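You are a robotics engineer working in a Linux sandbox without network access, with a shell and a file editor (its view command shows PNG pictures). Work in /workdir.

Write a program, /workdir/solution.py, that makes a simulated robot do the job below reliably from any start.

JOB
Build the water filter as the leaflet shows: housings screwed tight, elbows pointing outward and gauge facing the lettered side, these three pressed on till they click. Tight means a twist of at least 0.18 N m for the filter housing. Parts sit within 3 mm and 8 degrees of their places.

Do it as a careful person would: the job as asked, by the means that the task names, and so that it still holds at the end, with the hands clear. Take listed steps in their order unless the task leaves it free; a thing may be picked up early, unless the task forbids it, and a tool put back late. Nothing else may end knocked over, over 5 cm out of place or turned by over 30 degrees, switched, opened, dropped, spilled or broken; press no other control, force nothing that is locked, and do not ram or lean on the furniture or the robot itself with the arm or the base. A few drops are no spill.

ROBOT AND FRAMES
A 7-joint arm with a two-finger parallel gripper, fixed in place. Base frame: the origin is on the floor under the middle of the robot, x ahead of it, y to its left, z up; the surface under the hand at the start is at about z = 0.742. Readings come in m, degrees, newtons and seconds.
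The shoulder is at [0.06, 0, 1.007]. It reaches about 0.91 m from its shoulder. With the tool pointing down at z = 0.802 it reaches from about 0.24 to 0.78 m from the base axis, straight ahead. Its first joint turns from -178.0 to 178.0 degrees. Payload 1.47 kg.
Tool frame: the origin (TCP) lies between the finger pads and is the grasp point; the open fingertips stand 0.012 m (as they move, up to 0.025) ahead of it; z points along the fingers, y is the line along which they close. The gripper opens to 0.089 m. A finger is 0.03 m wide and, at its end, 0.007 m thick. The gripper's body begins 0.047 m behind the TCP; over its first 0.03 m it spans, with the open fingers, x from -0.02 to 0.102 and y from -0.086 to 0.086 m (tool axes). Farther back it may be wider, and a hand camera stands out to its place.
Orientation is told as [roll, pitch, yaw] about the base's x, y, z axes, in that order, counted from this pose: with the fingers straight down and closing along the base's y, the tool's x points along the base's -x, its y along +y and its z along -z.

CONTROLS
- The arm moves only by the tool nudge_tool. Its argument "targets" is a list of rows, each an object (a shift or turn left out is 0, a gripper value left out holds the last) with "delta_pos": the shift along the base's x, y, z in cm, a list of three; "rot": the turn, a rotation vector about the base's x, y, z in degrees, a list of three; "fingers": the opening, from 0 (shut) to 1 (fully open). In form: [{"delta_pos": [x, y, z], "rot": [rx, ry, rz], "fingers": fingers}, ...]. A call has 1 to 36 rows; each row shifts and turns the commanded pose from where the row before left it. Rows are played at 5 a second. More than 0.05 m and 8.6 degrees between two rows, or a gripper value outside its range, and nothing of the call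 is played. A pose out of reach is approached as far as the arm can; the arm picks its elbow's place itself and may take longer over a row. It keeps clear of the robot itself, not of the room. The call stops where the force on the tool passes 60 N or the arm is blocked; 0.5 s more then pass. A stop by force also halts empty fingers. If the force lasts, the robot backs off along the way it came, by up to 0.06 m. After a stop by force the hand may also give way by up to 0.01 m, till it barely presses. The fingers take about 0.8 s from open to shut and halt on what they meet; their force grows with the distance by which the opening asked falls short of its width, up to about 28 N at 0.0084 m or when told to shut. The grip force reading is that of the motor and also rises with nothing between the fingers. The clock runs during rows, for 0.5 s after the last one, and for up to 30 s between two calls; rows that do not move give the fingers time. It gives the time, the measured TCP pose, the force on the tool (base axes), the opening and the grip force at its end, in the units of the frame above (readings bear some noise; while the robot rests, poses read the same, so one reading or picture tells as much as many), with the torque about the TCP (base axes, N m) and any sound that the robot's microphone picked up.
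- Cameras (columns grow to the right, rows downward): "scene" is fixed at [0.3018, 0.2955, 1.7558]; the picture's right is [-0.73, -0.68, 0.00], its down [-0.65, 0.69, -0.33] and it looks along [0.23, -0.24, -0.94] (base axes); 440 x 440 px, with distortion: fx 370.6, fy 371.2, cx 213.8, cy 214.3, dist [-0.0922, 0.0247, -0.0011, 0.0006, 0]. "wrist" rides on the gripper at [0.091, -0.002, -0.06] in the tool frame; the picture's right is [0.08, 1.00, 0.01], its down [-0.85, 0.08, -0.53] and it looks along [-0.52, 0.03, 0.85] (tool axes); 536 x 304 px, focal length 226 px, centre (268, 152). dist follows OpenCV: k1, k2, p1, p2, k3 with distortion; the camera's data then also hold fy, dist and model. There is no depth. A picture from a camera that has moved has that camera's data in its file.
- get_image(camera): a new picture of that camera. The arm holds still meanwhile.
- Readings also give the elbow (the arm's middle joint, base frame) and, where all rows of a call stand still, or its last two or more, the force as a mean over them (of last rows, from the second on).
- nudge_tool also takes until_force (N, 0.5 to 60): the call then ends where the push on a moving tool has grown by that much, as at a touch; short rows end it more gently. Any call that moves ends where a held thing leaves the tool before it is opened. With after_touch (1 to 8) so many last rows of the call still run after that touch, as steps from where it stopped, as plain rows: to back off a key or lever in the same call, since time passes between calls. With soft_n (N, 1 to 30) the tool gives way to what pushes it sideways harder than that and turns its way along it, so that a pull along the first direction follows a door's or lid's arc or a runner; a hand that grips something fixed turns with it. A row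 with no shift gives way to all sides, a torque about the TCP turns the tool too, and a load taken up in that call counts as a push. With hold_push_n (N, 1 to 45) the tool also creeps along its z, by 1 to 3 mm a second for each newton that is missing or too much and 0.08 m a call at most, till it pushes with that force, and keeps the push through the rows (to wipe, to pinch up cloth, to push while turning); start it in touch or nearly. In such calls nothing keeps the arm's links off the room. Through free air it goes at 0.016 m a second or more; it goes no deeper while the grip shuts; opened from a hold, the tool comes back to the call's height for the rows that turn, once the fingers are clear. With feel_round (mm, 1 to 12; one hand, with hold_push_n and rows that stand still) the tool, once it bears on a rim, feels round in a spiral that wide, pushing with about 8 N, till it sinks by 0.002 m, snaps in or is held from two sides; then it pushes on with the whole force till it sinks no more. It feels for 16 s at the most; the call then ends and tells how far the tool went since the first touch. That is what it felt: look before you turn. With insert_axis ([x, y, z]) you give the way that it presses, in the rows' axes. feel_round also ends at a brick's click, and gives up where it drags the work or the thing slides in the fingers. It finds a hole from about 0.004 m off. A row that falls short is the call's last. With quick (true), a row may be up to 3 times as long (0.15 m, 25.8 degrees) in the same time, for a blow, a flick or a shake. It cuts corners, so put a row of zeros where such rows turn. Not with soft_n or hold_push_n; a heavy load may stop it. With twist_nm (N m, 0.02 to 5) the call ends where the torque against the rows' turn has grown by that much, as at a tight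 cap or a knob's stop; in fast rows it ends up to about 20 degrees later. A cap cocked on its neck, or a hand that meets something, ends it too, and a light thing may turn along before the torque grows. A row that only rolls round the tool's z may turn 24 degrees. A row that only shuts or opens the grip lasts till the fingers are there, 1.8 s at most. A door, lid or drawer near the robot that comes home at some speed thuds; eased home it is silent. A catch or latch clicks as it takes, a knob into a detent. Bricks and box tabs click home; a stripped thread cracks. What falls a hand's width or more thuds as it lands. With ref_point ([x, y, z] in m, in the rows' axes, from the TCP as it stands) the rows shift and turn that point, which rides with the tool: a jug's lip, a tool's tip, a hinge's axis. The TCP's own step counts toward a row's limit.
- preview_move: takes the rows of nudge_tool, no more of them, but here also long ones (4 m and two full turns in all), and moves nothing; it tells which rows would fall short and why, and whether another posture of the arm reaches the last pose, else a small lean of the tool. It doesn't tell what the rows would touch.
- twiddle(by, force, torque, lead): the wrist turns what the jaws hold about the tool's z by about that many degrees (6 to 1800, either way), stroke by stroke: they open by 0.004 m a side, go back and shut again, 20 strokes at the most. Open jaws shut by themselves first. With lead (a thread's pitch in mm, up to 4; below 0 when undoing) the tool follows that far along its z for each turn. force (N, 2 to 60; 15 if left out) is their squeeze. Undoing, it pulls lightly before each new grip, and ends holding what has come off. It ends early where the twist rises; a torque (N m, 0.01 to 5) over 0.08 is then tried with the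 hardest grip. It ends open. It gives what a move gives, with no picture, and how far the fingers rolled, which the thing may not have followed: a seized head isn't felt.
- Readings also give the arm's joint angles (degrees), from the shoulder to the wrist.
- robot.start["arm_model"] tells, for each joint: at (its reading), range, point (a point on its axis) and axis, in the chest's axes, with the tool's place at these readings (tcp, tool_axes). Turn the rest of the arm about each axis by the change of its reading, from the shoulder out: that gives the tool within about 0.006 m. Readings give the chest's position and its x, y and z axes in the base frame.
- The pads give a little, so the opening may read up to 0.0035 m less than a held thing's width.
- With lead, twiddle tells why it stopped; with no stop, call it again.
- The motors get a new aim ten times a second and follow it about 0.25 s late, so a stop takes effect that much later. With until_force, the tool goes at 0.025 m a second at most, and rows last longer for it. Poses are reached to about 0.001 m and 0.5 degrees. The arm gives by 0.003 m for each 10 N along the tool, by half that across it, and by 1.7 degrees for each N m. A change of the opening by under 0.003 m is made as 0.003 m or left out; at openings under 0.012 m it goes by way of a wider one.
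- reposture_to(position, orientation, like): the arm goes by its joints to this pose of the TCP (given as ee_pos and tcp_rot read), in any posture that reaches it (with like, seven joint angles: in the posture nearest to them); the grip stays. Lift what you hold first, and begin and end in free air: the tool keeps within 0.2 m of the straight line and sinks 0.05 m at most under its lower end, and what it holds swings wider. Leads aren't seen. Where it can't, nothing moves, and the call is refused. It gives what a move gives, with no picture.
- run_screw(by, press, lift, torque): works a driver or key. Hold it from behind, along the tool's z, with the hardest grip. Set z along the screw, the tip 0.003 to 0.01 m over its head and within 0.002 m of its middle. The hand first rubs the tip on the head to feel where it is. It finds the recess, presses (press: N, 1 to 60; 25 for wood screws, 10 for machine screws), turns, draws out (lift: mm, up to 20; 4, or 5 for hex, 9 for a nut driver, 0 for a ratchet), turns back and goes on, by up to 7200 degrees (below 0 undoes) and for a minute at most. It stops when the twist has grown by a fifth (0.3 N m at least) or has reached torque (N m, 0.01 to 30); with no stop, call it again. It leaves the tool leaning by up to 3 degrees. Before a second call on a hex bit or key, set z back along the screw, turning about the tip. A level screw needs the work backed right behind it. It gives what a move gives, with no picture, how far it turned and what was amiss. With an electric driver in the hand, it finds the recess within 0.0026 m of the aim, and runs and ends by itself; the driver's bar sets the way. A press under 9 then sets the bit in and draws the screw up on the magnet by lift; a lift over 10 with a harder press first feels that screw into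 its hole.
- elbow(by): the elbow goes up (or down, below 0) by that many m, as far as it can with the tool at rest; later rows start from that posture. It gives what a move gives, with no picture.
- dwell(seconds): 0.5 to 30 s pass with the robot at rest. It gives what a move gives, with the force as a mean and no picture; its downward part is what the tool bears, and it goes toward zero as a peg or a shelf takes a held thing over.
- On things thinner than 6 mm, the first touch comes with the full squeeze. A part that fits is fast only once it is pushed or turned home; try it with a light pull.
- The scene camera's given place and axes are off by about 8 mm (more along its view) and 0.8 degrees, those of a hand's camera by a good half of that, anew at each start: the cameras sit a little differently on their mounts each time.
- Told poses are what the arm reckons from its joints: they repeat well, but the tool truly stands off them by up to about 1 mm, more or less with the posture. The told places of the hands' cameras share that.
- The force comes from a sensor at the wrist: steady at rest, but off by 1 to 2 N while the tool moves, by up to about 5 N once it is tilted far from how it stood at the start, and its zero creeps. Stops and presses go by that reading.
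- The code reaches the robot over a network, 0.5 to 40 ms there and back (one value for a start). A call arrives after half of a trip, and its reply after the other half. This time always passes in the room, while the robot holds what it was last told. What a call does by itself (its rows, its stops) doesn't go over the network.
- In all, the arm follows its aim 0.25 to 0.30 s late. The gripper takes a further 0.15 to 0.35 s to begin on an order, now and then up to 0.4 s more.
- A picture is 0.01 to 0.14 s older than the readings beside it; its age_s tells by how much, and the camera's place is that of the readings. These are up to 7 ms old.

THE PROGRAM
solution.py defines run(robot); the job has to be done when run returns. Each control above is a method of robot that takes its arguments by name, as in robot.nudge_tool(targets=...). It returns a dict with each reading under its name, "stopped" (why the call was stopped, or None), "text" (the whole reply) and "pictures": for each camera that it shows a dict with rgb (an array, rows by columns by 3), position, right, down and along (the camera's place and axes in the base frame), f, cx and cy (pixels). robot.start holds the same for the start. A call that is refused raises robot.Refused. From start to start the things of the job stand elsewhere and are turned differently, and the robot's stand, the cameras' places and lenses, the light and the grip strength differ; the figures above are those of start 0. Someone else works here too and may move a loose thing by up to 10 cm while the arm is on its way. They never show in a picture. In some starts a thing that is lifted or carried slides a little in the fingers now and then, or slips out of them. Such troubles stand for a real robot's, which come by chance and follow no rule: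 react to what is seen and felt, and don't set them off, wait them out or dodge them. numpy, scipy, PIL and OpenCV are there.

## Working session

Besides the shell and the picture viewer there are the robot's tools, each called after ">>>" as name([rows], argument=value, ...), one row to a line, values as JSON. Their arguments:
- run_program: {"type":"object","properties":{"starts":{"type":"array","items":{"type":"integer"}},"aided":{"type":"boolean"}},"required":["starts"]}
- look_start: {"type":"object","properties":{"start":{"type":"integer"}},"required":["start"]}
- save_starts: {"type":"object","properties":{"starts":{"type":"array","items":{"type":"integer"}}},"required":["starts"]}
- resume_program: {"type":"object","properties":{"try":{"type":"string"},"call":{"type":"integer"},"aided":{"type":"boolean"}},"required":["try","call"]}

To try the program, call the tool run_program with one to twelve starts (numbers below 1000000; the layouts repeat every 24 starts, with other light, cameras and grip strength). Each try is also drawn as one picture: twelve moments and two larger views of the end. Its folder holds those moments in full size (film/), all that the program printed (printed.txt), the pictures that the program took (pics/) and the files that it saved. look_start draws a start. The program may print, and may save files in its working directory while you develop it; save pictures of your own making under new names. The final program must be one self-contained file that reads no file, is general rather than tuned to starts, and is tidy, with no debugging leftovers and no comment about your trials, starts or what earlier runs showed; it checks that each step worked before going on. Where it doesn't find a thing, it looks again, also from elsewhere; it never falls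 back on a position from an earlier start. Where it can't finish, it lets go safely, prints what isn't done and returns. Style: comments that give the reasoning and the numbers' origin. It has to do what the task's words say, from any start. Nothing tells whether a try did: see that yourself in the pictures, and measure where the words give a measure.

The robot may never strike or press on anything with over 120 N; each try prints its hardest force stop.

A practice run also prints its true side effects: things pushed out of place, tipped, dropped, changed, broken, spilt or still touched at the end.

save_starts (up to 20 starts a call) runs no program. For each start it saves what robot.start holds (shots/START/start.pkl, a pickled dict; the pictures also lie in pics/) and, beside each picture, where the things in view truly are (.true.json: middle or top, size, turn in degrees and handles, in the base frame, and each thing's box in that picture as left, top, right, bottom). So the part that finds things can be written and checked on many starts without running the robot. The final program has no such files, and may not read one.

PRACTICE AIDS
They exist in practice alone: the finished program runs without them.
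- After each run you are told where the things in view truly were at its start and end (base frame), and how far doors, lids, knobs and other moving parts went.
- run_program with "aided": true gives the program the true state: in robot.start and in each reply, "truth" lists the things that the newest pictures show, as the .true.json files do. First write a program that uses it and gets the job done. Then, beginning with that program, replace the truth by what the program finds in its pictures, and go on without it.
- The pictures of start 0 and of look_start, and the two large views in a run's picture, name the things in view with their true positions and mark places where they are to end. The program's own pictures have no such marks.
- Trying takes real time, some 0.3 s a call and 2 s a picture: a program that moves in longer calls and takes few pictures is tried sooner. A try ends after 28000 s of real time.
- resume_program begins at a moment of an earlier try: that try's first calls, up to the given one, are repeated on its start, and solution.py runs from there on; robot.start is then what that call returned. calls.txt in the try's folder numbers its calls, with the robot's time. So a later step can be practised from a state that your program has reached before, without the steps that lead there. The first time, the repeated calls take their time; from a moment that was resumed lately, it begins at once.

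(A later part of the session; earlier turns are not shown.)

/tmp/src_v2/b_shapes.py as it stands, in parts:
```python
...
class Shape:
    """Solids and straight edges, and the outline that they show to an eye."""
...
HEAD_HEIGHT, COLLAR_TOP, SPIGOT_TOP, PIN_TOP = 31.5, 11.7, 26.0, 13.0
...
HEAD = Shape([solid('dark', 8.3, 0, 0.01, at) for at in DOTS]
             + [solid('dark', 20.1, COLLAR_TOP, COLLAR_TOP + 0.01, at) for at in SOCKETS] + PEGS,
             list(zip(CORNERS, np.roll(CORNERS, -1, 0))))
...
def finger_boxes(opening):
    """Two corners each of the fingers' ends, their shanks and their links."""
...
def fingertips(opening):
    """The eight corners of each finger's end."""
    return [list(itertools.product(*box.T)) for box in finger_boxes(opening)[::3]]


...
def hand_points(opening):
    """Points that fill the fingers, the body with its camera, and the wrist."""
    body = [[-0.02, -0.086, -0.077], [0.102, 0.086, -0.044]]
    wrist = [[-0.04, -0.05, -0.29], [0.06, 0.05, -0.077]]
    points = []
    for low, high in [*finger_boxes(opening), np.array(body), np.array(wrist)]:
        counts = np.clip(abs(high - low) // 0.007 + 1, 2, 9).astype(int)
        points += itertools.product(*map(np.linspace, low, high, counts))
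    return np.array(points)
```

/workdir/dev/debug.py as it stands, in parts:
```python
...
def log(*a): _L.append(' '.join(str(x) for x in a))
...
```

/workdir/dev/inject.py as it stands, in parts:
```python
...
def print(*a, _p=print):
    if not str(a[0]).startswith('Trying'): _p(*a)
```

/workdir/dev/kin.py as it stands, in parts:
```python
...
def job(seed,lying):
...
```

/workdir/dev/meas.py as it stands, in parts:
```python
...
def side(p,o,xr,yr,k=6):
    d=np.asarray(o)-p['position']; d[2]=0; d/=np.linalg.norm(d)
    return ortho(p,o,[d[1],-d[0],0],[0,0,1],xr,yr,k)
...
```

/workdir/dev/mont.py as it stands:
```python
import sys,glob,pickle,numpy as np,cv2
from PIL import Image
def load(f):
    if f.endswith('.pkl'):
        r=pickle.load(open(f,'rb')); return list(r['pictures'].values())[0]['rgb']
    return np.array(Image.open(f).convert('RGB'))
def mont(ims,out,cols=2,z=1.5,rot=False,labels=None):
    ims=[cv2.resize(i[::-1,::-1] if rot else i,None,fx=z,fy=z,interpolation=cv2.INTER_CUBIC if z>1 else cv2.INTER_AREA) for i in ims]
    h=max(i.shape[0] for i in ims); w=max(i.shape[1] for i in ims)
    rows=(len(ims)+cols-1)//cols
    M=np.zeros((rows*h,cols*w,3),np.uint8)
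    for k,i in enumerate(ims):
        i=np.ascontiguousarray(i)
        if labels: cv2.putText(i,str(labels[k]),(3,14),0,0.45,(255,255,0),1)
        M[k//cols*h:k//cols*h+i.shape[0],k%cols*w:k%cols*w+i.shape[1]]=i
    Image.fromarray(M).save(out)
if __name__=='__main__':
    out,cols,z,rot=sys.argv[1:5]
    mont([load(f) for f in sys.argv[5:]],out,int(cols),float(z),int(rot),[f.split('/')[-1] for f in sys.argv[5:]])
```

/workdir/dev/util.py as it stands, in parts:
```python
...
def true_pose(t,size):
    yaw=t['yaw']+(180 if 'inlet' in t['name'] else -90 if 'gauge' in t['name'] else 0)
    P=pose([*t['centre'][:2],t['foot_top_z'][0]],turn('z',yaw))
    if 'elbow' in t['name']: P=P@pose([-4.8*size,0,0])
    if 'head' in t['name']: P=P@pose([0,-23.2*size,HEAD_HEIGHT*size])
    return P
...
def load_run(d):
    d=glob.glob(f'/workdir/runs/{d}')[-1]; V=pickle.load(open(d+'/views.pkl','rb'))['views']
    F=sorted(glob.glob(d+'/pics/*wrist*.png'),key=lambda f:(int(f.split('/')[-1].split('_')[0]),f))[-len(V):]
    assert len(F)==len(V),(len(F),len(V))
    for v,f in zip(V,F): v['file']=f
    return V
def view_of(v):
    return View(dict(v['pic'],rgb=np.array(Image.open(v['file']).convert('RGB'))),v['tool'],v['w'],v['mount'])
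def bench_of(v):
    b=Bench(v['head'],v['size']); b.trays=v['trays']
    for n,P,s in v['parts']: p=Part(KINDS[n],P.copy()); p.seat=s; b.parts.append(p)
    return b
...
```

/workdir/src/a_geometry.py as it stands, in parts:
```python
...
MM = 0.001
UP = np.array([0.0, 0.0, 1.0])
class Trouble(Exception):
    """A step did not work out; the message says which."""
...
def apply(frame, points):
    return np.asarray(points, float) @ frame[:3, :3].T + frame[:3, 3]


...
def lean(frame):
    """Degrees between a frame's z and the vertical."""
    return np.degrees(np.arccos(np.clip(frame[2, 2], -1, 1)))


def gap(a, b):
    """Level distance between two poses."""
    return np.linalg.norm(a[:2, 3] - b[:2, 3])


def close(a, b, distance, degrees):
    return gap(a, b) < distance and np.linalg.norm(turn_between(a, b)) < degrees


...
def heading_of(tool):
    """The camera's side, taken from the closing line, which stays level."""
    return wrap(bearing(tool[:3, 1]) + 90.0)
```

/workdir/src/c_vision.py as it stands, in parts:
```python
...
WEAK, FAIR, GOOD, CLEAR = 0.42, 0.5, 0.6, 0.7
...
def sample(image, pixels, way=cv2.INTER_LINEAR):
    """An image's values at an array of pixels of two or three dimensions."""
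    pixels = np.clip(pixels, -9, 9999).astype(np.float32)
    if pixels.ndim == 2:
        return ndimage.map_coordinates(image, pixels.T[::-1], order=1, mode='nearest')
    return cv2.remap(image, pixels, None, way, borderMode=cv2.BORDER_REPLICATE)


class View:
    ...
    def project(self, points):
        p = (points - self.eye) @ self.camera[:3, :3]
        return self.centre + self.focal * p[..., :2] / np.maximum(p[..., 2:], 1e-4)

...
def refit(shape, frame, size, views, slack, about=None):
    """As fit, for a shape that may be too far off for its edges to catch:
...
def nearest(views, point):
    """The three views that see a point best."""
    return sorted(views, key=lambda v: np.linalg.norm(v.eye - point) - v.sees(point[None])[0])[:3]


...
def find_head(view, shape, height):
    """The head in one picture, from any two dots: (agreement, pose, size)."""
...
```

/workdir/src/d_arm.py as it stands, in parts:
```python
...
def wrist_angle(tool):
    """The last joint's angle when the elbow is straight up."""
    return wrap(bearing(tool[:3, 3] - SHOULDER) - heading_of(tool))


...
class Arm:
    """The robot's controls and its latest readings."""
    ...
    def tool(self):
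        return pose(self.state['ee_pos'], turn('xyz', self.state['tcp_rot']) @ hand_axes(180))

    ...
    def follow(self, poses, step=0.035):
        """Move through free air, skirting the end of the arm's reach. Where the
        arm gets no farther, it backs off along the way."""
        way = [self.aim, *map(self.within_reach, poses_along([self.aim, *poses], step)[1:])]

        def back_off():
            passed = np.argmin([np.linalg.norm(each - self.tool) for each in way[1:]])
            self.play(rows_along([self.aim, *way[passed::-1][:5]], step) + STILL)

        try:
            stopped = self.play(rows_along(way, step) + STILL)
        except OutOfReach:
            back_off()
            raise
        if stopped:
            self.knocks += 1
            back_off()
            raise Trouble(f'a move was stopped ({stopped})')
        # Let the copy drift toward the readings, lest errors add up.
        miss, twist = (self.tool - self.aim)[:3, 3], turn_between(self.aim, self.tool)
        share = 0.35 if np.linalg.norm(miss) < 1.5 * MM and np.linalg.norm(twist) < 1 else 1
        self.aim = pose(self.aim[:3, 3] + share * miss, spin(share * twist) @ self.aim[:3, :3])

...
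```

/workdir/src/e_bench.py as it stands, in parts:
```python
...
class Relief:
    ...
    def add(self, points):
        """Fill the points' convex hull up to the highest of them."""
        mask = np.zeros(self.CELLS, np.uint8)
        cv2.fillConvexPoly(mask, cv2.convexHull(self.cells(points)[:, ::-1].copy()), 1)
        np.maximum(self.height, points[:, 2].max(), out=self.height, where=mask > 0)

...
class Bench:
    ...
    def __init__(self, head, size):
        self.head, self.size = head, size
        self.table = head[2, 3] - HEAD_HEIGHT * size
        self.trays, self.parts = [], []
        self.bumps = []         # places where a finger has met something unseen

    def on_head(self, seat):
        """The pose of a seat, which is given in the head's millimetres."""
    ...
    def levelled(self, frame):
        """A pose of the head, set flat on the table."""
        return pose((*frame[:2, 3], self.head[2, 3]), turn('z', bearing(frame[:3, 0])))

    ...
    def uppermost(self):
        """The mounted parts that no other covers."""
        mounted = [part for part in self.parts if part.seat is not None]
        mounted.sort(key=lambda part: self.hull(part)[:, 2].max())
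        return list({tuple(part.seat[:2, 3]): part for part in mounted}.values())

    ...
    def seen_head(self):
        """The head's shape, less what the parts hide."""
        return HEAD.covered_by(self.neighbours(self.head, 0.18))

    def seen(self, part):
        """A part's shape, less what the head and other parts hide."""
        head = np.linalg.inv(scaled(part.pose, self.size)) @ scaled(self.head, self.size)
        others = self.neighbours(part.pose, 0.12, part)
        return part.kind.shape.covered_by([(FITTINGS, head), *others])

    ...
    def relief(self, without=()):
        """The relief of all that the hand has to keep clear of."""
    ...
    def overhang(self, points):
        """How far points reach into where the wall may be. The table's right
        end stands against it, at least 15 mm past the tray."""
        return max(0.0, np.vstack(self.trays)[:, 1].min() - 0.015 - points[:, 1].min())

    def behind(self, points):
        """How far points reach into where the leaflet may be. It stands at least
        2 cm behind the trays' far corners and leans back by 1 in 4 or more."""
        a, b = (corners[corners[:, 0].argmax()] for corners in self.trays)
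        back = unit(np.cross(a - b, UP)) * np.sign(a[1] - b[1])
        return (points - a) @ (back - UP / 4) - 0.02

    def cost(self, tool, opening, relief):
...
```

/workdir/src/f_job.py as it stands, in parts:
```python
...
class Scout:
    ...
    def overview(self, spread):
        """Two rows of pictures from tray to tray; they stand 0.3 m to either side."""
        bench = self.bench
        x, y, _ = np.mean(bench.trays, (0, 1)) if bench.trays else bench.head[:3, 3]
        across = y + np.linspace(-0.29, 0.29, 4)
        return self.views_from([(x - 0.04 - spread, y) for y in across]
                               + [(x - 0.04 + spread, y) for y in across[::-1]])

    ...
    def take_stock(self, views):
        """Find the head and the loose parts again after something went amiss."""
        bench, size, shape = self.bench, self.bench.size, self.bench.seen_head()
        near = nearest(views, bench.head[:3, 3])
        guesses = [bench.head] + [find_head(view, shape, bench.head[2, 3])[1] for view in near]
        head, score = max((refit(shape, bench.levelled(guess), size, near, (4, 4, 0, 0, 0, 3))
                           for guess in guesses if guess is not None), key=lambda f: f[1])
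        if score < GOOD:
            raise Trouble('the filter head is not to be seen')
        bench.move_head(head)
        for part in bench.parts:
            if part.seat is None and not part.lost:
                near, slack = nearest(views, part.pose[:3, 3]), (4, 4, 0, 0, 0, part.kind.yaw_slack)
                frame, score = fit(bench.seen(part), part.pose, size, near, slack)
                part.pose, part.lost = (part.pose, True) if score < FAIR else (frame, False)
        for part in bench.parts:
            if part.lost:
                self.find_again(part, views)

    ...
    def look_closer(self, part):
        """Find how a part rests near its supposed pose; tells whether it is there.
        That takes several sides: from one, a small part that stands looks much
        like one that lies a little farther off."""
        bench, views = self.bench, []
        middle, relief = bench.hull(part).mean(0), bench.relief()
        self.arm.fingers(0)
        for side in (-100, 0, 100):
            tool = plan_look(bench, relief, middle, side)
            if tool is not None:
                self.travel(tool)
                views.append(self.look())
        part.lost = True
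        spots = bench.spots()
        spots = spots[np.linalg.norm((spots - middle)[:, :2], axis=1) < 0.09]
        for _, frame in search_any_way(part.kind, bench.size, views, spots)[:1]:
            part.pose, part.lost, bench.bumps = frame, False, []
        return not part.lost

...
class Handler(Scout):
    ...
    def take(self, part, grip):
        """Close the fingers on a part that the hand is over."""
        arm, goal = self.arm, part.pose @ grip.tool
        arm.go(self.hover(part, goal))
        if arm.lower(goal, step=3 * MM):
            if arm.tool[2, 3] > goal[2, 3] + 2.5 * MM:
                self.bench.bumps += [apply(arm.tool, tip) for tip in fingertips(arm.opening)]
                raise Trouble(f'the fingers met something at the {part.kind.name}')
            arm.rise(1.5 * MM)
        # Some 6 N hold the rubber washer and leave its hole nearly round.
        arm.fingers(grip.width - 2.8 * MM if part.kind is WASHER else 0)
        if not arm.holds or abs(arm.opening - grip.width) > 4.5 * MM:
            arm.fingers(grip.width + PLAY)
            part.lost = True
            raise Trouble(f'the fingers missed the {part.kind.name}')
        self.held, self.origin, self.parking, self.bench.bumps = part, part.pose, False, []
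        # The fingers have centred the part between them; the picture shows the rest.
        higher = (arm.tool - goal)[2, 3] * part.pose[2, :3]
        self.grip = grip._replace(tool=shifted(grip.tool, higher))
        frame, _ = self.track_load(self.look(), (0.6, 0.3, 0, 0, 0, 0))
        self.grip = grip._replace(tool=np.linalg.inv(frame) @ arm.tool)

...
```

```bash
cd /workdir
python - <<'E'
import pickle,numpy as np,glob,re
np.set_printoptions(precision=3,suppress=True,linewidth=200)
R=[]
for f in sorted(glob.glob('runs/0[23]*_start*/views.pkl')):
    V=pickle.load(open(f,'rb'))['views']
    if not V: continue
    v=V[0]; p=v['pic']; T=np.linalg.inv(v['tool'])
    c=T[:3,:3]@np.array(p['position'])+T[:3,3]; a=T[:3,:3]@np.array(p['along']); r=T[:3,:3]@np.array(p['right'])
    R.append(np.r_[c,a,r])
    if '036_start41' in f: print('41',R[-1])
R=np.array(R); print(len(R)); print(R.min(0)); print(R.max(0))
# end forces of plain moves
out=[]
for f in sorted(glob.glob('runs/02[28]_start*/log.txt')+glob.glob('runs/03[06]_start*/log.txt')):
    ctx=''
    for l in open(f):
        if m:=re.match(r'[> ] (\w+) ',l): ctx=m[1]
        if m:=re.match(r'    # (\d+) t\S+ nud (\d+)  \[.*?\] \[.*?\] F (\[.*?\])',l):
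            F=np.array(eval(m[3]))
            if ctx not in('tighten','press_on'): out.append((np.linalg.norm(F).round(1),f[5:17],m[1],m[2],ctx,F))
out.sort(key=lambda o:-o[0]); print(len(out))
n=0
for o in out:
    if o[4] in('screw_down',) or '036_start41' in o[1] or (o[3]=='3' and o[4] in ('take','let_go')): continue
    print(*o); n+=1
    if n>14: break
E
```

```text
41 [ 0.089  0.004 -0.064 -0.458  0.023  0.889  0.038  0.999 -0.006]
54
[ 0.084 -0.006 -0.066 -0.588 -0.068  0.809 -0.121  0.993 -0.088]
[ 0.093  0.005 -0.06  -0.445  0.056  0.895  0.071  1.     0.097]
13950
3.6 022_start28/ 235 3 line_up [-2.25  0.1   2.85]
2.8 030_start14/ 544 3 inspect [-1.78 -1.82  1.21]
2.7 030_start14/ 427 3 line_up [-1.18 -1.72 -1.67]
2.6 030_start14/ 418 19 approach [-1.25 -2.17  0.71]
2.6 030_start14/ 432 16 park [-1.35 -2.11 -0.73]
2.6 030_start22/ 443 3 inspect [-2.16 -0.78  1.14]
2.5 028_start50/ 330 3 inspect [ 2.06  1.34 -0.31]
2.5 030_start13/ 381 3 inspect [1.81 0.63 1.53]
2.5 030_start14/ 426 20 line_up [-1.46 -1.36 -1.48]
2.5 030_start14/ 431 4 withdraw [-1.28 -1.48 -1.53]
2.5 030_start14/ 433 3 park [-1.43 -1.89 -0.92]
2.5 030_start14/ 455 11 views_from [-1.38 -2.02 -0.54]
2.5 030_start14/ 485 18 views_from [-1.16 -2.18 -0.31]
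2.5 030_start14/ 495 11 views_from [-1.28 -2.09 -0.33]
2.5 030_start14/ 499 11 views_from [-1.24 -2.18 -0.35]
```

```bash
cd /workdir && cat > dev/t22.py <<'E'
# ortho strips at table height to the right of the right tray, one per layout
exec(open('/workdir/dev/util.py').read())
ims=[]
for d in sorted(glob.glob('/workdir/runs/022_start*')+glob.glob('/workdir/runs/036_start*')):
    V=load_run(d.split('/')[-1]); k=next(i for i,v in enumerate(V) if v['trays'] and len(v['trays'])==2)
    v=V[k]; table=v['head'][2,3]-HEAD_HEIGHT*v['size']; t=np.vstack(v['trays']); y0=t[:,1].min(); tr=v['trays'][1]
    xs=np.arange(tr[:,0].max()+.03,tr[:,0].max()-.39,-.0015); ys=np.arange(y0+.03,y0-.12,-.0015)
    G=np.stack(np.broadcast_arrays(xs[:,None],ys,table),-1)
    W=[view_of(V[k-1]),view_of(V[k-8])]
    A=[sample(w.rgb,w.project(G)) for w in W]; h=len(xs)//2
    im=np.clip(np.vstack([A[0][:h],A[1][h:]]),0,255).astype(np.uint8).copy()
    im[::8,30]=(255,0,0); im[1::8,30]=(255,0,0); im[::8,20]=(0,0,255); im[:,-1]=0
    cv2.putText(im,d[-2:],(60,14),0,.5,(255,255,0)); ims.append(im[:280,:100])
Image.fromarray(np.vstack([np.hstack(ims[:12]),np.hstack(ims[12:])])).resize((1500,700)).save('/workdir/tmp/walls.png')
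E
python dev/t22.py
```

```text
(no output)
```

View /workdir/tmp/walls.png

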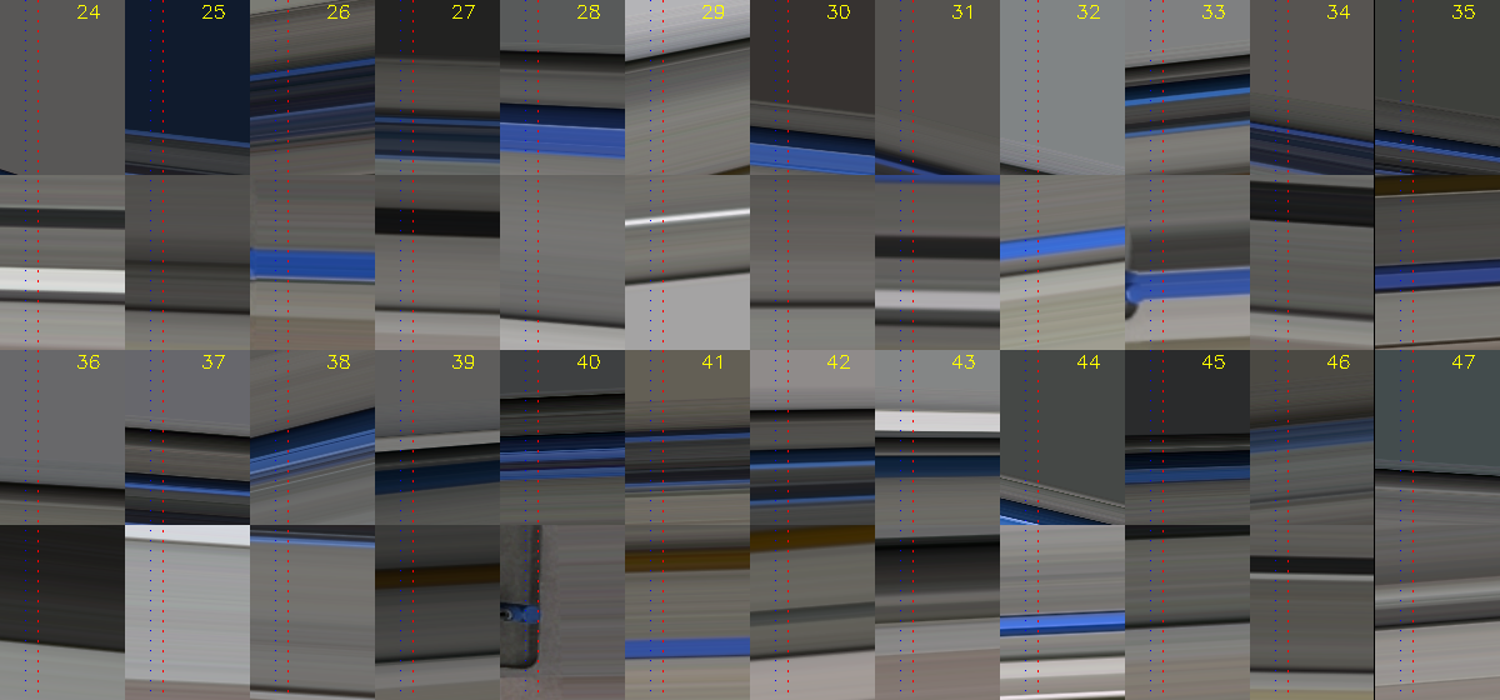

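```bash
cd /workdir && sed -i 's/W=\[view_of(V\[k-1\]),view_of(V\[k-8\])\]/W=[view_of(V[k+7]),view_of(V[k])]/' dev/t22.py && python dev/t22.py
```

```text
(no output)
```

View /workdir/tmp/walls.png

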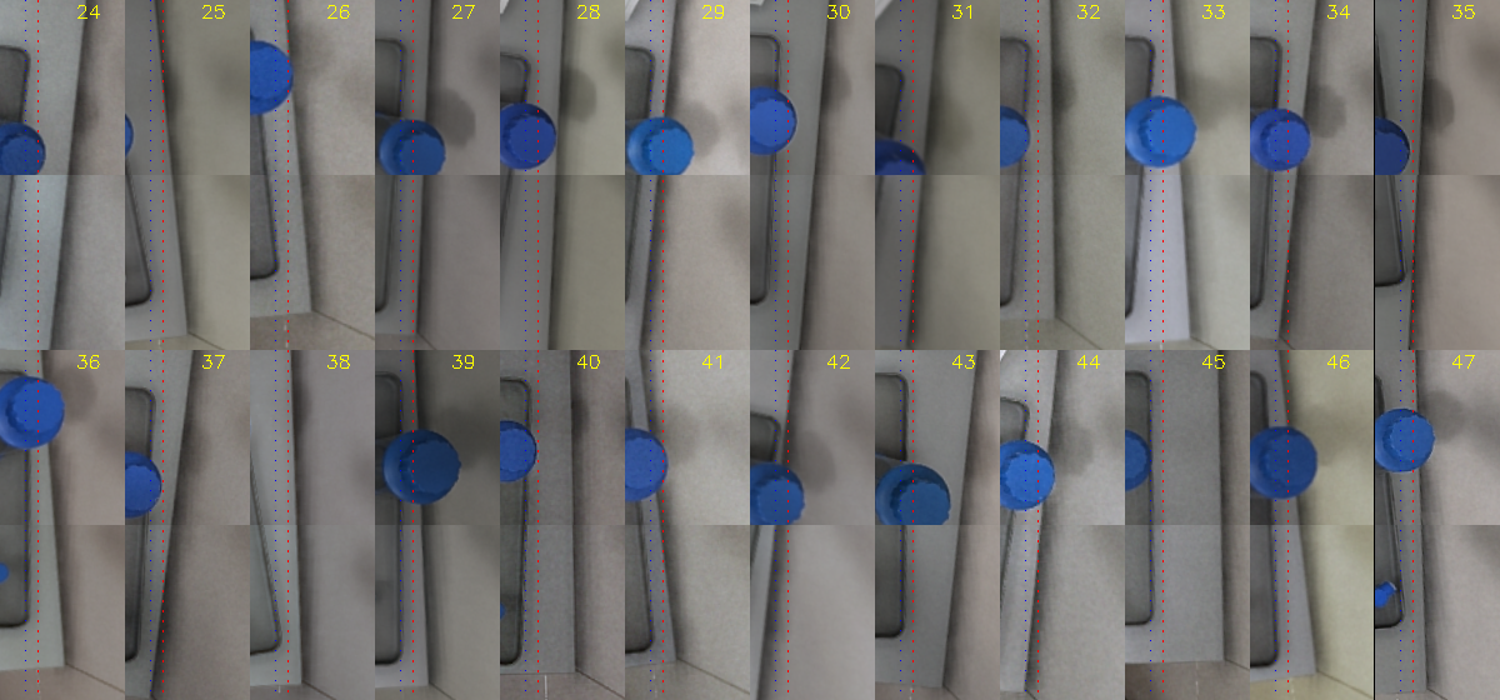

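```bash
cd /workdir && cat dev/ed.py && python - <<'E'
import sys; sys.path.insert(0,'dev')
def sub(f,a,b):
    s=open('src/'+f).read(); assert s.count(a)==1,(f,a,s.count(a)); open('src/'+f,'w').write(s.replace(a,b))
sub('b_shapes.py','''    """Points that fill the fingers, the body with its camera, and the wrist."""
    body = [[-0.02, -0.086, -0.077], [0.102, 0.086, -0.044]]
    wrist = [[-0.04, -0.05, -0.29], [0.06, 0.05, -0.077]]
    points = []
    for low, high in [*finger_boxes(opening), np.array(body), np.array(wrist)]:
''','''    """Points that fill the fingers, the body, the tilted camera's back and the wrist."""
    body = [[-0.02, -0.086, -0.077], [0.102, 0.086, -0.044]]
    camera = [[0.104, -0.05, -0.095], [0.117, 0.05, -0.06]]
    wrist = [[-0.04, -0.05, -0.29], [0.06, 0.05, -0.077]]
    points = []
    for low, high in [*finger_boxes(opening), *np.array([body, camera, wrist])]:
''')
sub('e_bench.py','''        """How far points reach into where the wall may be. The table's right
        end stands against it, at least 15 mm past the tray."""
        return max(0.0, np.vstack(self.trays)[:, 1].min() - 0.015 - points[:, 1].min())
''','''        """How far points reach into where the wall may be. The table's right
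        end stands against it, at least 12 mm past the tray's side."""
        corners = np.vstack(self.trays)
        x, y, _ = zip(*sorted(corners[np.argsort(corners[:, 1])[:2]].tolist()))
        wall = np.interp(points[:, 0], x, y) - 0.012 + self.caution
        return max(0.0, (wall - points[:, 1]).max())
''')
sub('e_bench.py','''        return (points - a) @ (back - UP / 4) - 0.02
''','''        return (points - a) @ (back - UP / 4) - 0.02 + self.caution
''')
sub('e_bench.py','''        self.bumps = []         # places where a finger has met something unseen
''','''        self.bumps = []         # places where a finger has met something unseen
        self.caution = 0.0      # more distance to be kept from wall and leaflet
''')
sub('e_bench.py','''    def seen(self, part):
''','''    def assembly(self):
        """The shape of the head with all that shows on it."""
        return Shape(HEAD.solids + [s._replace(frame=part.seat @ s.frame)
                                    for part in self.uppermost() for s in part.kind.shape.solids],
                     HEAD.lines)

    def seen(self, part):
''')
sub('d_arm.py','''        if stopped:
            self.knocks += 1
            back_off()
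            raise Trouble(f'a move was stopped ({stopped})')
''','''        # A load, a tilt and the sensor's creep add up to 9 N at the most.
        if stopped or np.linalg.norm(self.force) > 11:
            self.knocks += 1
            back_off()
            raise Trouble('the arm met something on its way')
''')
sub('f_job.py','''        bench, size, shape = self.bench, self.bench.size, self.bench.seen_head()
        near = nearest(views, bench.head[:3, 3])
        guesses = [bench.head] + [find_head(view, shape, bench.head[2, 3])[1] for view in near]
        head, score = max((refit(shape, bench.levelled(guess), size, near, (4, 4, 0, 0, 0, 3))
                           for guess in guesses if guess is not None), key=lambda f: f[1])
        if score < GOOD:
''','''        bench, size, shape = self.bench, self.bench.size, self.bench.assembly()
        near = nearest(views, bench.head[:3, 3])
        guesses = [bench.head] + [find_head(view, shape, bench.head[2, 3])[1] for view in near]
        # It may have been moved by 10 cm; farther off, the leaflet has pictures of it.
        head, score = max((refit(shape, bench.levelled(guess), size, near, (4, 4, 0, 0, 0, 3))
                           for guess in guesses
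                           if guess is not None and close(guess, bench.head, 0.13, 60)),
                          key=lambda f: f[1])
        if score < GOOD:
''')
sub('f_job.py','''            part.pose, part.lost, bench.bumps = frame, False, []
''','''            part.pose, part.lost = frame, False
''')
sub('f_job.py','''        self.held, self.origin, self.parking, self.bench.bumps = part, part.pose, False, []
''','''        self.held, self.origin, self.parking = part, part.pose, False
''')
E
grep -n "bumps" src/*.py
```

```text
def sub(f,a,b,n=1):
    f=f'/workdir/src/{f}.py' if '/' not in f else f
    s=open(f).read(); assert s.count(a)>=1,(f,a); open(f,'w').write(s.replace(a,b) if n==0 else s.replace(a,b,n))
def between(f,a,b,new):
    f=f'/workdir/src/{f}.py' if '/' not in f else f
    s=open(f).read(); i=s.index(a); j=s.index(b,i) if b else len(s); open(f,'w').write(s[:i]+new+s[j:])
src/e_bench.py:64:        self.bumps = []         # places where a finger has met something unseen
src/e_bench.py:151:        for points in self.bumps:
src/f_job.py:285:                self.bench.bumps += [apply(arm.tool, tip) for tip in fingertips(arm.opening)]
```

```bash
cd /workdir && python - <<'E'
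import sys; sys.path.insert(0,'dev')
from ed import *
sub('e_bench','''        self.bumps = []         # places where a finger has met something unseen
''','''        self.bumps = []         # (part, its pose, a fingertip that met something beside it)
''')
sub('e_bench','''        for points in self.bumps:
            relief.add(points)
''','''        for part, supposed, points in self.bumps:
            if close(part.pose, supposed, 3 * MM, 15):      # else it was the part itself
                relief.add(points)
''')
sub('f_job','''                self.bench.bumps += [apply(arm.tool, tip) for tip in fingertips(arm.opening)]
''','''                self.bench.bumps += [(part, part.pose, apply(arm.tool, tip))
                                     for tip in fingertips(arm.opening)]
''')
sub('f_job','''        bench = self.bench
        over_seat = gap(''','''        bench = self.bench
        bench.caution = 0.015 * self.arm.knocks
        over_seat = gap(''')
E
cat > dev/t23.py <<'E'
# replay of the head search in every recorded take_stock
exec(open('/workdir/dev/util.py').read())
import re
for d in sorted(sum((glob.glob(f'/workdir/runs/{p}_start*') for p in sys.argv[1:]),[])):
    calls=[int(c) for c in re.findall(r'take_stock +\(call (\d+)\)',open(d+'/log.txt').read())][:3]
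    if not calls: continue
    V=load_run(d.split('/')[-1]); out=[]
    for c in calls:
        k=next(i for i,v in enumerate(V) if v['n']==c); b=bench_of(V[k]); W=[view_of(v) for v in V[k-7:k+1]]
        t=[t for v in V[k-7:k+1] for t in v['truth'] if t['name']=='filter head'][0]; T=true_pose(t,b.size)
        if gap(T,b.head)>.1: continue
        near=nearest(W,b.head[:3,3]); s=''
        for shape in (b.seen_head(),b.assembly()):
            f,sc=refit(shape,b.head,b.size,near,(4,4,0,0,0,3)); s+=f' {sc:.2f}/{gap(f,T)*1e3:.1f}'
        s+=' |'
        for w in near:
            g=find_head(w,shape,b.head[2,3])[1]
            if g is None: s+=' -'; continue
            f,sc=refit(shape,b.levelled(g),b.size,near,(4,4,0,0,0,3)); s+=f' {sc:.2f}/{gap(f,T)*1e3:.0f}'
        print(d[-11:],sum(p.seat is not None for p in b.parts),s,flush=True)
E
(python dev/t23.py 022 030 > tmp/a.txt 2>&1 &  python dev/t23.py 028 036 > tmp/b.txt 2>&1; wait); cat tmp/a.txt tmp/b.txt
```

```text
022_start24 14  0.90/0.4 0.85/0.3 | 0.85/0 0.85/0 0.15/346
022_start25 7  0.92/0.8 0.80/0.6 | 0.80/1 0.80/1 0.13/200
022_start27 7  0.94/1.0 0.83/0.9 | 0.83/1 0.83/1 0.83/1
022_start27 11  0.95/1.0 0.86/1.0 | 0.86/1 0.86/1 0.13/293
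022_start28 1  0.97/0.7 0.96/0.7 | 0.96/1 0.96/1 0.39/334
022_start28 4  0.95/0.6 0.86/0.8 | 0.86/1 0.39/332 0.86/1
022_start29 10  0.85/0.3 0.85/0.5 | 0.85/1 0.85/1 0.17/83
022_start29 12  0.82/0.5 0.82/0.5 | 0.82/0 0.82/0 0.34/0
022_start30 12  0.78/0.7 0.79/0.5 | 0.79/0 0.79/0 0.30/365
022_start31 2  0.96/1.9 0.95/1.9 | 0.24/191 0.95/2 0.95/2
022_start32 7  0.90/1.0 0.77/0.6 | 0.20/336 0.77/1 0.77/1
030_start13 2  0.94/1.9 0.94/1.8 | 0.94/2 0.94/2 0.94/2
030_start13 11  0.84/1.4 0.79/1.0 | 0.79/1 0.79/1 0.13/66
030_start13 14  0.79/1.5 0.79/1.5 | 0.79/2 0.79/2 0.25/104
030_start14 11  0.85/1.0 0.81/0.7 | 0.81/1 0.81/1 0.35/350
030_start14 11  0.79/1.0 0.76/0.8 | 0.76/1 0.76/1 0.76/1
030_start15 11  0.86/1.5 0.80/1.4 | 0.16/312 0.80/1 0.39/316
030_start18 1  0.98/1.5 0.96/1.5 | 0.96/1 0.97/1 0.96/1
030_start22 12  0.87/1.1 0.84/1.1 | 0.16/155 0.50/329 0.84/1
030_start22 12  0.86/0.9 0.89/0.9 | 0.89/1 0.89/1 0.89/1
028_start48 14  0.89/0.8 0.84/0.7 | 0.84/1 0.84/1 0.14/280
028_start50 13  0.82/0.5 0.81/0.3 | 0.81/0 0.81/0 0.31/157
028_start52 0  0.86/0.6 0.86/0.6 | 0.86/1 0.86/1 0.31/213
028_start52 10  0.82/1.3 0.82/0.6 | 0.82/1 0.82/1 0.16/218
028_start52 14  0.79/0.4 0.77/0.6 | 0.30/347 0.77/1 0.29/314
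028_start53 5  0.90/0.1 0.81/0.3 | 0.81/0 0.81/0 0.81/0
028_start55 10  0.88/0.5 0.84/0.0 | 0.84/0 0.30/340 0.84/0
028_start55 11  0.85/0.5 0.79/0.1 | 0.17/358 0.79/0 0.79/0
028_start55 12  0.82/0.6 0.79/0.3 | 0.79/0 0.28/382 0.79/0
028_start56 12  0.81/1.1 0.76/0.5 | 0.76/1 0.56/382 0.76/1
028_start56 14  0.80/1.1 0.78/0.7 | 0.78/1 0.40/349 0.78/1
028_start58 1  0.91/0.7 0.89/0.7 | 0.89/1 0.89/1 0.89/1
028_start58 0  0.89/0.6 0.89/0.6 | 0.89/1 0.89/1 0.89/1
028_start58 10  0.90/1.0 0.85/0.8 | 0.85/1 0.85/1 0.85/1
036_start36 1  0.94/1.8 0.93/1.8 | 0.93/2 0.93/2 0.93/2
036_start37 10  0.84/0.2 0.84/0.6 | 0.84/1 0.84/1 0.18/394
036_start38 11  0.80/1.0 0.78/0.9 | 0.78/1 0.78/1 0.17/84
036_start40 1  0.95/0.7 0.95/0.8 | 0.95/1 0.95/1 0.95/1
036_start41 13  0.84/0.6 0.81/0.6 | 0.28/339 0.81/1 0.20/327
036_start41 13  0.84/0.8 0.86/0.8 | 0.86/1 0.86/1 0.86/1
036_start41 13  0.84/0.6 0.83/0.6 | 0.83/1 0.83/1 0.24/319
036_start42 4  0.91/0.9 0.86/1.0 | 0.86/1 0.86/1 0.86/1
036_start44 12  0.78/0.7 0.82/0.6 | 0.82/1 0.82/1 0.63/364
036_start45 9  0.90/1.3 0.86/1.3 | 0.86/1 0.86/1 0.27/396
036_start46 6  0.88/0.9 0.77/0.3 | 0.77/0 0.22/234 0.77/0
```

```bash
cd /workdir && python - <<'E'
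import sys; sys.path.insert(0,'dev')
from ed import *
sub('f_job','''        # It may have been moved by 10 cm; farther off, the leaflet has pictures of it.
''','''        # It may have been moved by 10 cm; a match farther off is one by chance.
''')
E
cat dev/kin.py
```

```text
# kin.py a b [lying] : whole job on a kinematic stand-in robot, shuffled layouts (seeds a..b); reports reach/posture/collision troubles
from util import *
import io, collections
M=pickle.load(open('/workdir/shots/0/start.pkl','rb'))['arm_model']
AX=unit(np.array(M['axis'])); PT=np.array(M['point']); AT=np.radians(M['at']); LIM=np.radians(M['range']); TC=pose(M['tcp'],Rotation.from_matrix(np.array(M['tool_axes']).T).as_matrix())
def fk(q):
    R=np.eye(3); t=np.array([0,0,1.007]); P=[]; A=[]
    for a,p,d in zip(AX,PT,q-AT):
        P.append(R@p+t); A.append(R@a); r=cv2.Rodrigues(a*d)[0]; t=t+R@(p-r@p); R=R@r
    return pose(t,R)@TC,np.array(P),np.array(A)
def ik(q,G):
    for _ in range(60):
        T,P,A=fk(q); e=np.r_[(G-T)[:3,3],.3*cv2.Rodrigues(G[:3,:3]@T[:3,:3].T)[0].ravel()]
        if np.linalg.norm(e)<1e-4: break
        J=np.vstack([np.cross(A,T[:3,3]-P).T,.3*A.T])
        for _ in range(3):
            d=J.T@np.linalg.solve(J@J.T+2e-4*np.eye(6),e); bad=((q<=LIM[:,0])&(d<0))|((q>=LIM[:,1])&(d>0))
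            if not bad.any(): break
            J[:,bad]=0
        q=np.clip(q+d*min(1,.1/max(abs(d).max(),1e-9)),*LIM.T)
    return q,np.linalg.norm(e)<2e-3
class Fake:
    class Refused(Exception): pass
    def __init__(s): s.q=ik(np.radians([0,0,0,110,0,70,0]),HOME)[0]; s.G=HOME; s.w=.089; s.b=None; s.note=collections.Counter(); s.n=0; s.worst={}; s.start=s.reply()
    def reply(s,text=''):
        T,P,_=fk(s.q); s.n+=1
        return {'ee_pos':T[:3,3],'tcp_rot':Rotation.from_matrix(T[:3,:3]@hand_axes(180).T).as_euler('xyz',degrees=True),'gripper_width':s.w,'grip_force':20*bool(s.b and (s.b.held or s.b.taking)),'contact_force':[0,0,0],'ft_torque':[0,0,0],'joint angles':np.degrees(s.q),'elbow':P[3],'stopped':None,'text':text}
    def check(s):
        b=s.b; B=b.bench; T,P,_=fk(s.q); pts=apply(T,hand_points(round(s.w,3)))
        if b.held: pts=np.vstack([pts,apply(scaled(T@np.linalg.inv(b.grip.tool),B.size),b.held.kind.shape.hull)])
        v={'wall':B.overhang(pts)-.012,'leaf':B.behind(pts[pts[:,2]<B.table+.27]).max(initial=-1)-.04,'wrist':s.rel.shortfall(P[4]+circle(.05,-.05,8),0),'elbow':B.table+.2-P[3,2],'armwall':B.overhang(P[3:5]-[0,.06,0])-.04}
        if s.free and gap(T,s.A)>.003 and gap(T,s.Z)>.003: v['hit']=s.rel.shortfall(pts,.005)
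        for k,x in v.items():
            if x>s.worst.get(k,(0,))[0]: s.worst[k]=(round(float(x),3),s.where)
    def nudge_tool(s,targets,**k):
        f=sys._getframe(2); N=[]
        while f and f.f_code.co_name not in('build','job'): N.append(f.f_code.co_name); f=f.f_back
        s.where=f'{s.n}:'+'<'.join(n for n in N if n not in('follow','go','pass_over','mount_part'))+':'+s.b.now; s.free='follow' in N; s.A=s.G; s.Z=shifted(s.G,np.sum([r.get('delta_pos',[0,0,0]) for r in targets],0)/100)
        moving=any('rot' in r for r in targets)
        if moving: s.rel=s.b.bench.relief([s.b.held])
        for r in targets:
            if 'fingers' in r: s.w=max(r['fingers']*WIDEST,s.b.taking)
            if 'rot' in r:
                assert np.linalg.norm(r['delta_pos'])<=5 and (np.linalg.norm(r['rot'])<=8.6 or 'twist_nm' in k)
                G=pose(s.G[:3,3]+np.array(r['delta_pos'])/100,spin(r['rot'])@s.G[:3,:3]); q,ok=ik(s.q,G)
                if not ok: s.note['short '+s.where+str(np.degrees(q).round().astype(int).tolist()).replace(' ','')]+=1; s.G=fk(s.q)[0]; return s.reply('out of reach')
                if abs(q[4])>1.57>abs(s.q[4]): s.note['flip']+=1
                s.q,s.G=q,G; s.check()
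        return s.reply()
    def elbow(s,by):
        for _ in range(80):
            T,P,A=fk(s.q); n=np.linalg.svd(np.vstack([np.cross(A,T[:3,3]-P).T,A.T]))[2][-1]
            c=[q for q,ok in (ik(np.clip(s.q+d*n,*LIM.T),s.G) for d in (.05,-.05)) if ok and fk(q)[1][3,2]>P[3,2]+1e-4]
            if not c: break
            s.q=c[0]
        return s.reply()
    def reposture_to(s,position,orientation,like):
        if np.linalg.norm(s.G[:3,3]-position)>.01: s.note['far reposture']+=1
        s.G=pose(position,hand_axes(0)); s.q=ik(np.radians(like),s.G)[0]; return s.reply()
class Dry(Builder):
    taking=0; now=''
    def look(s): return type('V',(),{'tool':s.arm.tool})
    def track_head(s,*a): pass
    track_loose=check_load=track_head
    def track_load(s,v,_): s.held.pose=v.tool@np.linalg.inv(s.grip.tool); return s.held.pose,1
    def take(s,p,g):
        s.arm.robot.note['takes']+=1; s.taking=g.width
        try: super().take(p,g)
        finally: s.taking=0
    def height_over_seat(s,p,v): p.pose=s.bench.on_head(p.seat); return 0
    def look_closer(s,part):
        B=s.bench; s.arm.fingers(0)
        for side in (-100,0,100):
            t=plan_look(B,B.relief(),B.hull(part).mean(0),side)
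            if t is not None: s.travel(t)
        return True
    def drag_clear(s,p): d=plan_dragging(s.bench,p,.045)[1]; super().drag_clear(p); p.pose=shifted(p.pose,d)
    def press_on(s,p,n): p.fast=True
    def screw_down(s,p):
        f=s.arm.play; s.arm.play=lambda r,**k: f(r,**k) or 'twist_nm' in k
        try: super().screw_down(p)
        finally: del s.arm.play
    def tighten(s,z): return True
    def mount_part(s,st): s.now=st.kind.name.replace(' ','_'); super().mount_part(st)
    def recover(s,st): s.withdraw(); s.overview(SPREADS[st.setbacks%3])
def benches():
    try: return pickle.load(open('/workdir/tmp/benches.pkl','rb'))
    except OSError: pass
    out=[next({k:v[k] for k in('head','size','trays','parts')} for v in pickle.load(open(f,'rb'))['views'] if v['parts'] and len(v['parts'])==15) for f in sorted(glob.glob('/workdir/runs/028*/views.pkl')+glob.glob('/workdir/runs/030*/views.pkl'))]
    pickle.dump(out,open('/workdir/tmp/benches.pkl','wb')); return out
def job(seed,lying):
    g=np.random.default_rng(seed); L=benches(); B=bench_of(L[seed%len(L)]); dy=g.uniform(-.11,.13)-B.head[1,3]; y0=B.head[1,3]
    D=[np.array([g.uniform(.45,.66)-t[:,0].mean(),dy,0]) for t in B.trays]; B.trays=[t+d for t,d in zip(B.trays,D)]
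    B.head=shifted(B.head,[np.clip(g.uniform(.425,.63),*(np.mean(B.trays,(0,1))[0]+[-.12,.05]))-B.head[0,3],dy,0])
    for p in B.parts: p.pose=yawed(shifted(p.pose,D[int(p.pose[1,3]<y0)]),g.uniform(0,360))
    r=Fake(); b=r.b=Dry(r); b.bench=B; steps=leaflet(CARTRIDGES.values()); out=io.StringIO(); end='ok'; k=g.integers(15); what=''
    with contextlib.redirect_stdout(out):
        try:
            b.overview(.05); b.build(steps[:k]); p=min((p for p in B.parts if p.kind is steps[k].kind and p.seat is None),key=lambda p:gap(p.pose,B.head)); rel=B.relief([p])
            for _ in range(300):
                at=p.pose[:3,3]+turn('z',g.uniform(0,360))[:,0]*g.uniform(.03,.1); at[2]=B.ground().under(at[None])[0]
                P=pose(at,turn('z',g.uniform(0,360)))@resting(p.kind,p.kind.rests[-1] if lying and p.kind is not WASHER else UPRIGHT,B.size)
                if rel.room(apply(scaled(P,B.size),p.kind.shape.hull)+MM*UP) and B.on_tray(P): p.pose=P; break
            what=f'{p.kind.name} {p.pose[:2,3]}'; b.build(steps)
        except Trouble as e: end=f'FAIL {b.now} {e}'
        b.stand_clear()
    said=collections.Counter(out.getvalue().replace('Trying again: ','').split('\n')[:-1]); t=r.note.pop('takes',0)
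    if end!='ok' or said or r.note or r.worst: print(seed,end,'head',B.head[:2,3],'trays',np.mean(B.trays,1)[:,0],what,'takes',t,dict(said) or '',dict(list(r.note.items())[:4]) or '',r.worst or '',flush=True)
if __name__=='__main__':
    for seed in range(int(sys.argv[1]),int(sys.argv[2])): job(seed,len(sys.argv)>3)
    print('done',*sys.argv[1:],round(time.process_time()))
```

```bash
cd /workdir && rm tmp/benches.pkl && sed -i "s#runs/030\*/views.pkl#runs/036*/views.pkl#; s/'wall':B.overhang(pts)-.012/'wall':B.overhang(pts)-.002/; s/if end!='ok' or said or r.note or r.worst:/if end!='ok' or said or r.note or r.worst or t>18:/" dev/kin.py && python dev/kin.py 0 0 && (timeout 560 python dev/kin.py 0 36 > tmp/a.txt 2>&1 & timeout 560 python dev/kin.py 36 72 > tmp/b.txt 2>&1; wait); cut -c1-330 tmp/a.txt tmp/b.txt
```

```text
done 0 0 0
23 ok head [0.45 0.06] trays [0.58 0.48] seat washer [0.48 0.32] takes 16   {'wall': (0.005, '255:travel<approach<fetch:pressure_gauge')}
27 ok head [0.49 0.06] trays [0.52 0.48] pressure gauge [ 0.37 -0.3 ] takes 16   {'wall': (0.005, '250:travel<line_up<put_on:outlet_elbow')}
28 ok head [0.5  0.09] trays [0.64 0.61] pressure gauge [ 0.6  -0.19] takes 16   {'wall': (0.007, '234:travel<park<fetch:outlet_elbow')}
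done 0 36 542
37 ok head [0.57 0.06] trays [0.59 0.46] softener cartridge [0.58 0.35] takes 15   {'wall': (0.002, '274:travel<line_up<put_on:pressure_gauge')}
38 ok head [0.56 0.01] trays [0.5 0.6] carbon cartridge [0.5  0.39] takes 16  {'flip': 1, 'short 29:travel<look_closer<fetch:seat_washer[31,25,9,103,175,-52,-175]': 1} 
40 ok head [0.5  0.07] trays [0.6  0.65] seat washer [0.51 0.4 ] takes 16   {'wall': (0.003, '188:travel<approach<fetch:filter_housing')}
44 ok head [ 0.57 -0.08] trays [0.5  0.54] inlet elbow [ 0.4 -0.4] takes 18  {'flip': 2, 'short 283:travel<line_up<put_on:pressure_gauge[-20,0,5,122,-1,51,-175]': 1} 
53 ok head [ 0.61 -0.11] trays [0.6  0.52] softener cartridge [0.64 0.31] takes 17   {'wall': (0.005, '294:travel<line_up<put_on:pressure_gauge')}
54 ok head [ 0.54 -0.06] trays [0.56 0.47] carbon cartridge [0.58 0.17] takes 16   {'wall': (0.004, '219:travel<park<fetch:inlet_elbow')}
55 ok head [0.47 0.09] trays [0.63 0.5 ] filter housing [ 0.51 -0.16] takes 16   {'wall': (0.002, '256:travel<approach<fetch:pressure_gauge')}
56 ok head [0.57 0.06] trays [0.45 0.66] carbon cartridge [0.5  0.43] takes 15   {'wall': (0.002, '229:travel<approach<fetch:outlet_elbow')}
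63 ok head [0.53 0.02] trays [0.66 0.49] sediment cartridge [0.63 0.4 ] takes 15   {'wall': (0.003, '220:travel<line_up<put_on:inlet_elbow')}
67 ok head [ 0.49 -0.01] trays [0.48 0.56] end cap [0.4 0.2] takes 15   {'wall': (0.003, '248:travel<line_up<put_on:pressure_gauge')}
68 ok head [0.55 0.01] trays [0.63 0.59] filter housing [ 0.66 -0.37] takes 15   {'wall': (0.001, '251:travel<line_up<put_on:pressure_gauge')}
71 FAIL pressure_gauge a pose is out of reach head [ 0.56 -0.05] trays [0.56 0.61] pressure gauge [ 0.52 -0.38] takes 25 {'a pose is out of reach.': 8} {'short 274:travel<line_up<put_on:pressure_gauge[-51,0,40,129,1,42,175]': 1, 'short 281:travel<line_up<put_on:pressure_gauge[-27,1,16,130,1,42,175]': 1, 'short 313:travel<line_up
done 36 72 548
```

```bash
cd /workdir && cat > tmp/k71.py <<'E'
import sys; sys.path.insert(0,'dev')
from kin import *
import util
_f=Arm.follow
def f(self,poses,step=.035):
    a=self.aim
    try: return _f(self,poses,step)
    except OutOfReach:
        if not hasattr(f,'x'):
            f.x=1; print([(p[:3,3]*1e3).round().tolist()+[round(heading_of(p)),round(lean(p)),round(wrist_angle(p))] for p in [a,*poses][-3:]],self.tool[:3,3],file=sys.stderr)
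        raise
Arm.follow=f
job(71,False)
E
python tmp/k71.py 2>&1 | cut -c1-400; echo; for d in runs/036_start* runs/028_start*; do awk '/^> mount_part pressure/{f=1} f&&/put_on/{g=1} g&&/^    #/{l=$0} g&&/load v/{print l; exit}' $d/log.txt | sed -E 's/.*nud [0-9]+ +(\{[^}]*\} )?(\[[^]]*\] \[[^]]*\]).* Q (\[[^]]*\]).*/\2 \3/'; done
```

```text
[[530.0, -88.0, 945.0, 173, 172, 177], [530.0, -88.0, 945.0, 173, 172, 177], [530.0, -88.0, 835.0, 173, 172, 177]] [ 0.53 -0.09  0.95]
71 FAIL pressure_gauge a pose is out of reach head [ 0.56 -0.05] trays [0.56 0.61] pressure gauge [ 0.52 -0.38] takes 25 {'a pose is out of reach.': 8} {'short 274:f<travel<line_up<put_on:pressure_gauge[-51,0,40,129,1,42,175]': 1, 'short 281:f<travel<line_up<put_on:pressure_gauge[-27,1,16,130,1,42,175]': 1, 'short 313:f<travel<line_up<put_on:pressure_gauge[-12,1,1,129,1,42,175]': 1, 'short 320:f<t

[0.4867, -0.0899, 0.8549] [0.0, -8.0, 3.6] [-22, -1, 10, 141, 4, 33, 160]
[0.5568, -0.1349, 0.8511] [0.0, -8.0, 0.5] [-7, 13, -9, 124, 7, 36, 158]
[0.5212, -0.1296, 0.8475] [0.0, -8.2, 16.4] [0, 8, -17, 131, 12, 35, 137]
[0.5541, 0.0641, 0.8618] [0.0, -8.2, 2.9] [83, 44, -83, 123, 56, 55, 146]
[0.5588, 0.0835, 0.8413] [-0.1, -7.8, -0.2] [-1, 12, 11, 126, -7, 34, -165]
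[0.4801, -0.0718, 0.8557] [0.0, -8.0, -2.2] [4, -3, -15, 143, 1, 32, 172]
[0.5047, -0.0883, 0.8577] [0.0, -8.2, -0.4] [-10, 2, -2, 137, 3, 33, 166]
[0.5095, -0.0918, 0.8519] [0.0, -8.2, -15.8] [-115, -14, 104, 136, 22, 34, 168]
[0.4152, -0.022, 0.8434] [0.1, -8.1, 2.1] [-26, -16, 24, 157, 14, 30, 164]
[0.5827, -0.0118, 0.8563] [0.0, -8.1, 6.7] [14, 14, -16, 122, 8, 37, 166]
[0.5883, -0.0392, 0.8329] [0.0, -8.1, -7.5] [39, 23, -44, 121, 26, 37, 165]
    # 586 t1086.8 nud 8  [0.4968, 0.0166, 0.8448] [0.1, -7.9, -18.0] F [0.15, 0.11, -0.26] T [-0.02, 0.0, 0.01] w 0.0373 27.2 q3,7 -7.9 -154.8 
    # 605 t1135.4 nud 8  [0.5635, 0.0814, 0.8359] [-0.1, -8.0, -6.0] F [0.31, -0.21, -0.58] T [0.03, -0.02, 0.0] w 0.038 27.8 q3,7 17.0 -155.6 
    # 590 t1136.8 nud 7  [0.5043, -0.0011, 0.8556] [0.1, -7.9, 8.1] F [0.26, 0.89, -1.39] T [-0.16, 0.0, -0.01] w 0.0416 27.6 q3,7 33.6 169.8 
    # 577 t1078.8 nud 7  [0.5065, 0.0099, 0.8515] [0.1, -8.1, -0.1] F [0.51, -0.03, -1.38] T [0.03, 0.04, 0.0] w 0.0384 27.7 q3,7 100.4 173.0 
    # 674 t1269.7 nud 3  [0.3922, -0.3708, 0.778] [0.6, -28.9, -69.1] F [1.14, -0.57, -0.23] T [-0.02, 0.11, -0.06] w 0.0393 27.9 q3,7 -20.2 -78.3 
    # 675 t1286.6 nud 7  [0.4026, -0.0368, 0.8428] [0.2, -7.9, 7.3] F [0.3, -0.35, -0.85] T [0.06, 0.01, 0.02] w 0.0384 27.8 q3,7 23.9 152.6 
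    # 569 t1055.6 nud 7  [0.4516, 0.0049, 0.8441] [0.1, -8.1, -2.8] F [0.27, 0.03, -0.74] T [-0.04, 0.0, -0.02] w 0.0396 27.7 q3,7 40.0 175.4 
    # 731 t1384.1 nud 7  [0.4895, 0.0082, 0.8572] [-0.1, -8.0, -15.2] F [0.24, -0.2, -0.28] T [0.03, 0.0, 0.01] w 0.042 27.8 q3,7 -6.1 -159.1 
    # 572 t1055.9 nud 7  [0.5388, -0.0078, 0.8385] [0.1, -7.8, -16.7] F [-0.19, -0.52, -1.56] T [0.1, -0.02, 0.01] w 0.0372 27.5 q3,7 8.3 -158.8 
    # 576 t1080.8 nud 7  [0.5397, -0.0085, 0.8498] [0.0, -8.1, 2.1] F [-0.05, 0.7, -1.42] T [-0.03, -0.04, -0.02] w 0.0413 28.2 q3,7 84.4 -143.4 
    # 781 t1451.5 nud 7  [0.5303, -0.0558, 0.8506] [0.0, -7.8, -6.8] F [0.78, 0.22, -0.93] T [-0.02, 0.05, 0.0] w 0.0373 27.9 q3,7 113.0 162.6 
    # 569 t1064.6 nud 8  [0.56, -0.0268, 0.8458] [-0.1, -8.0, -10.4] F [-0.23, 1.01, -0.41] T [-0.16, -0.03, 0.01] w 0.0389 28.1 q3,7 -85.0 145.0 
```

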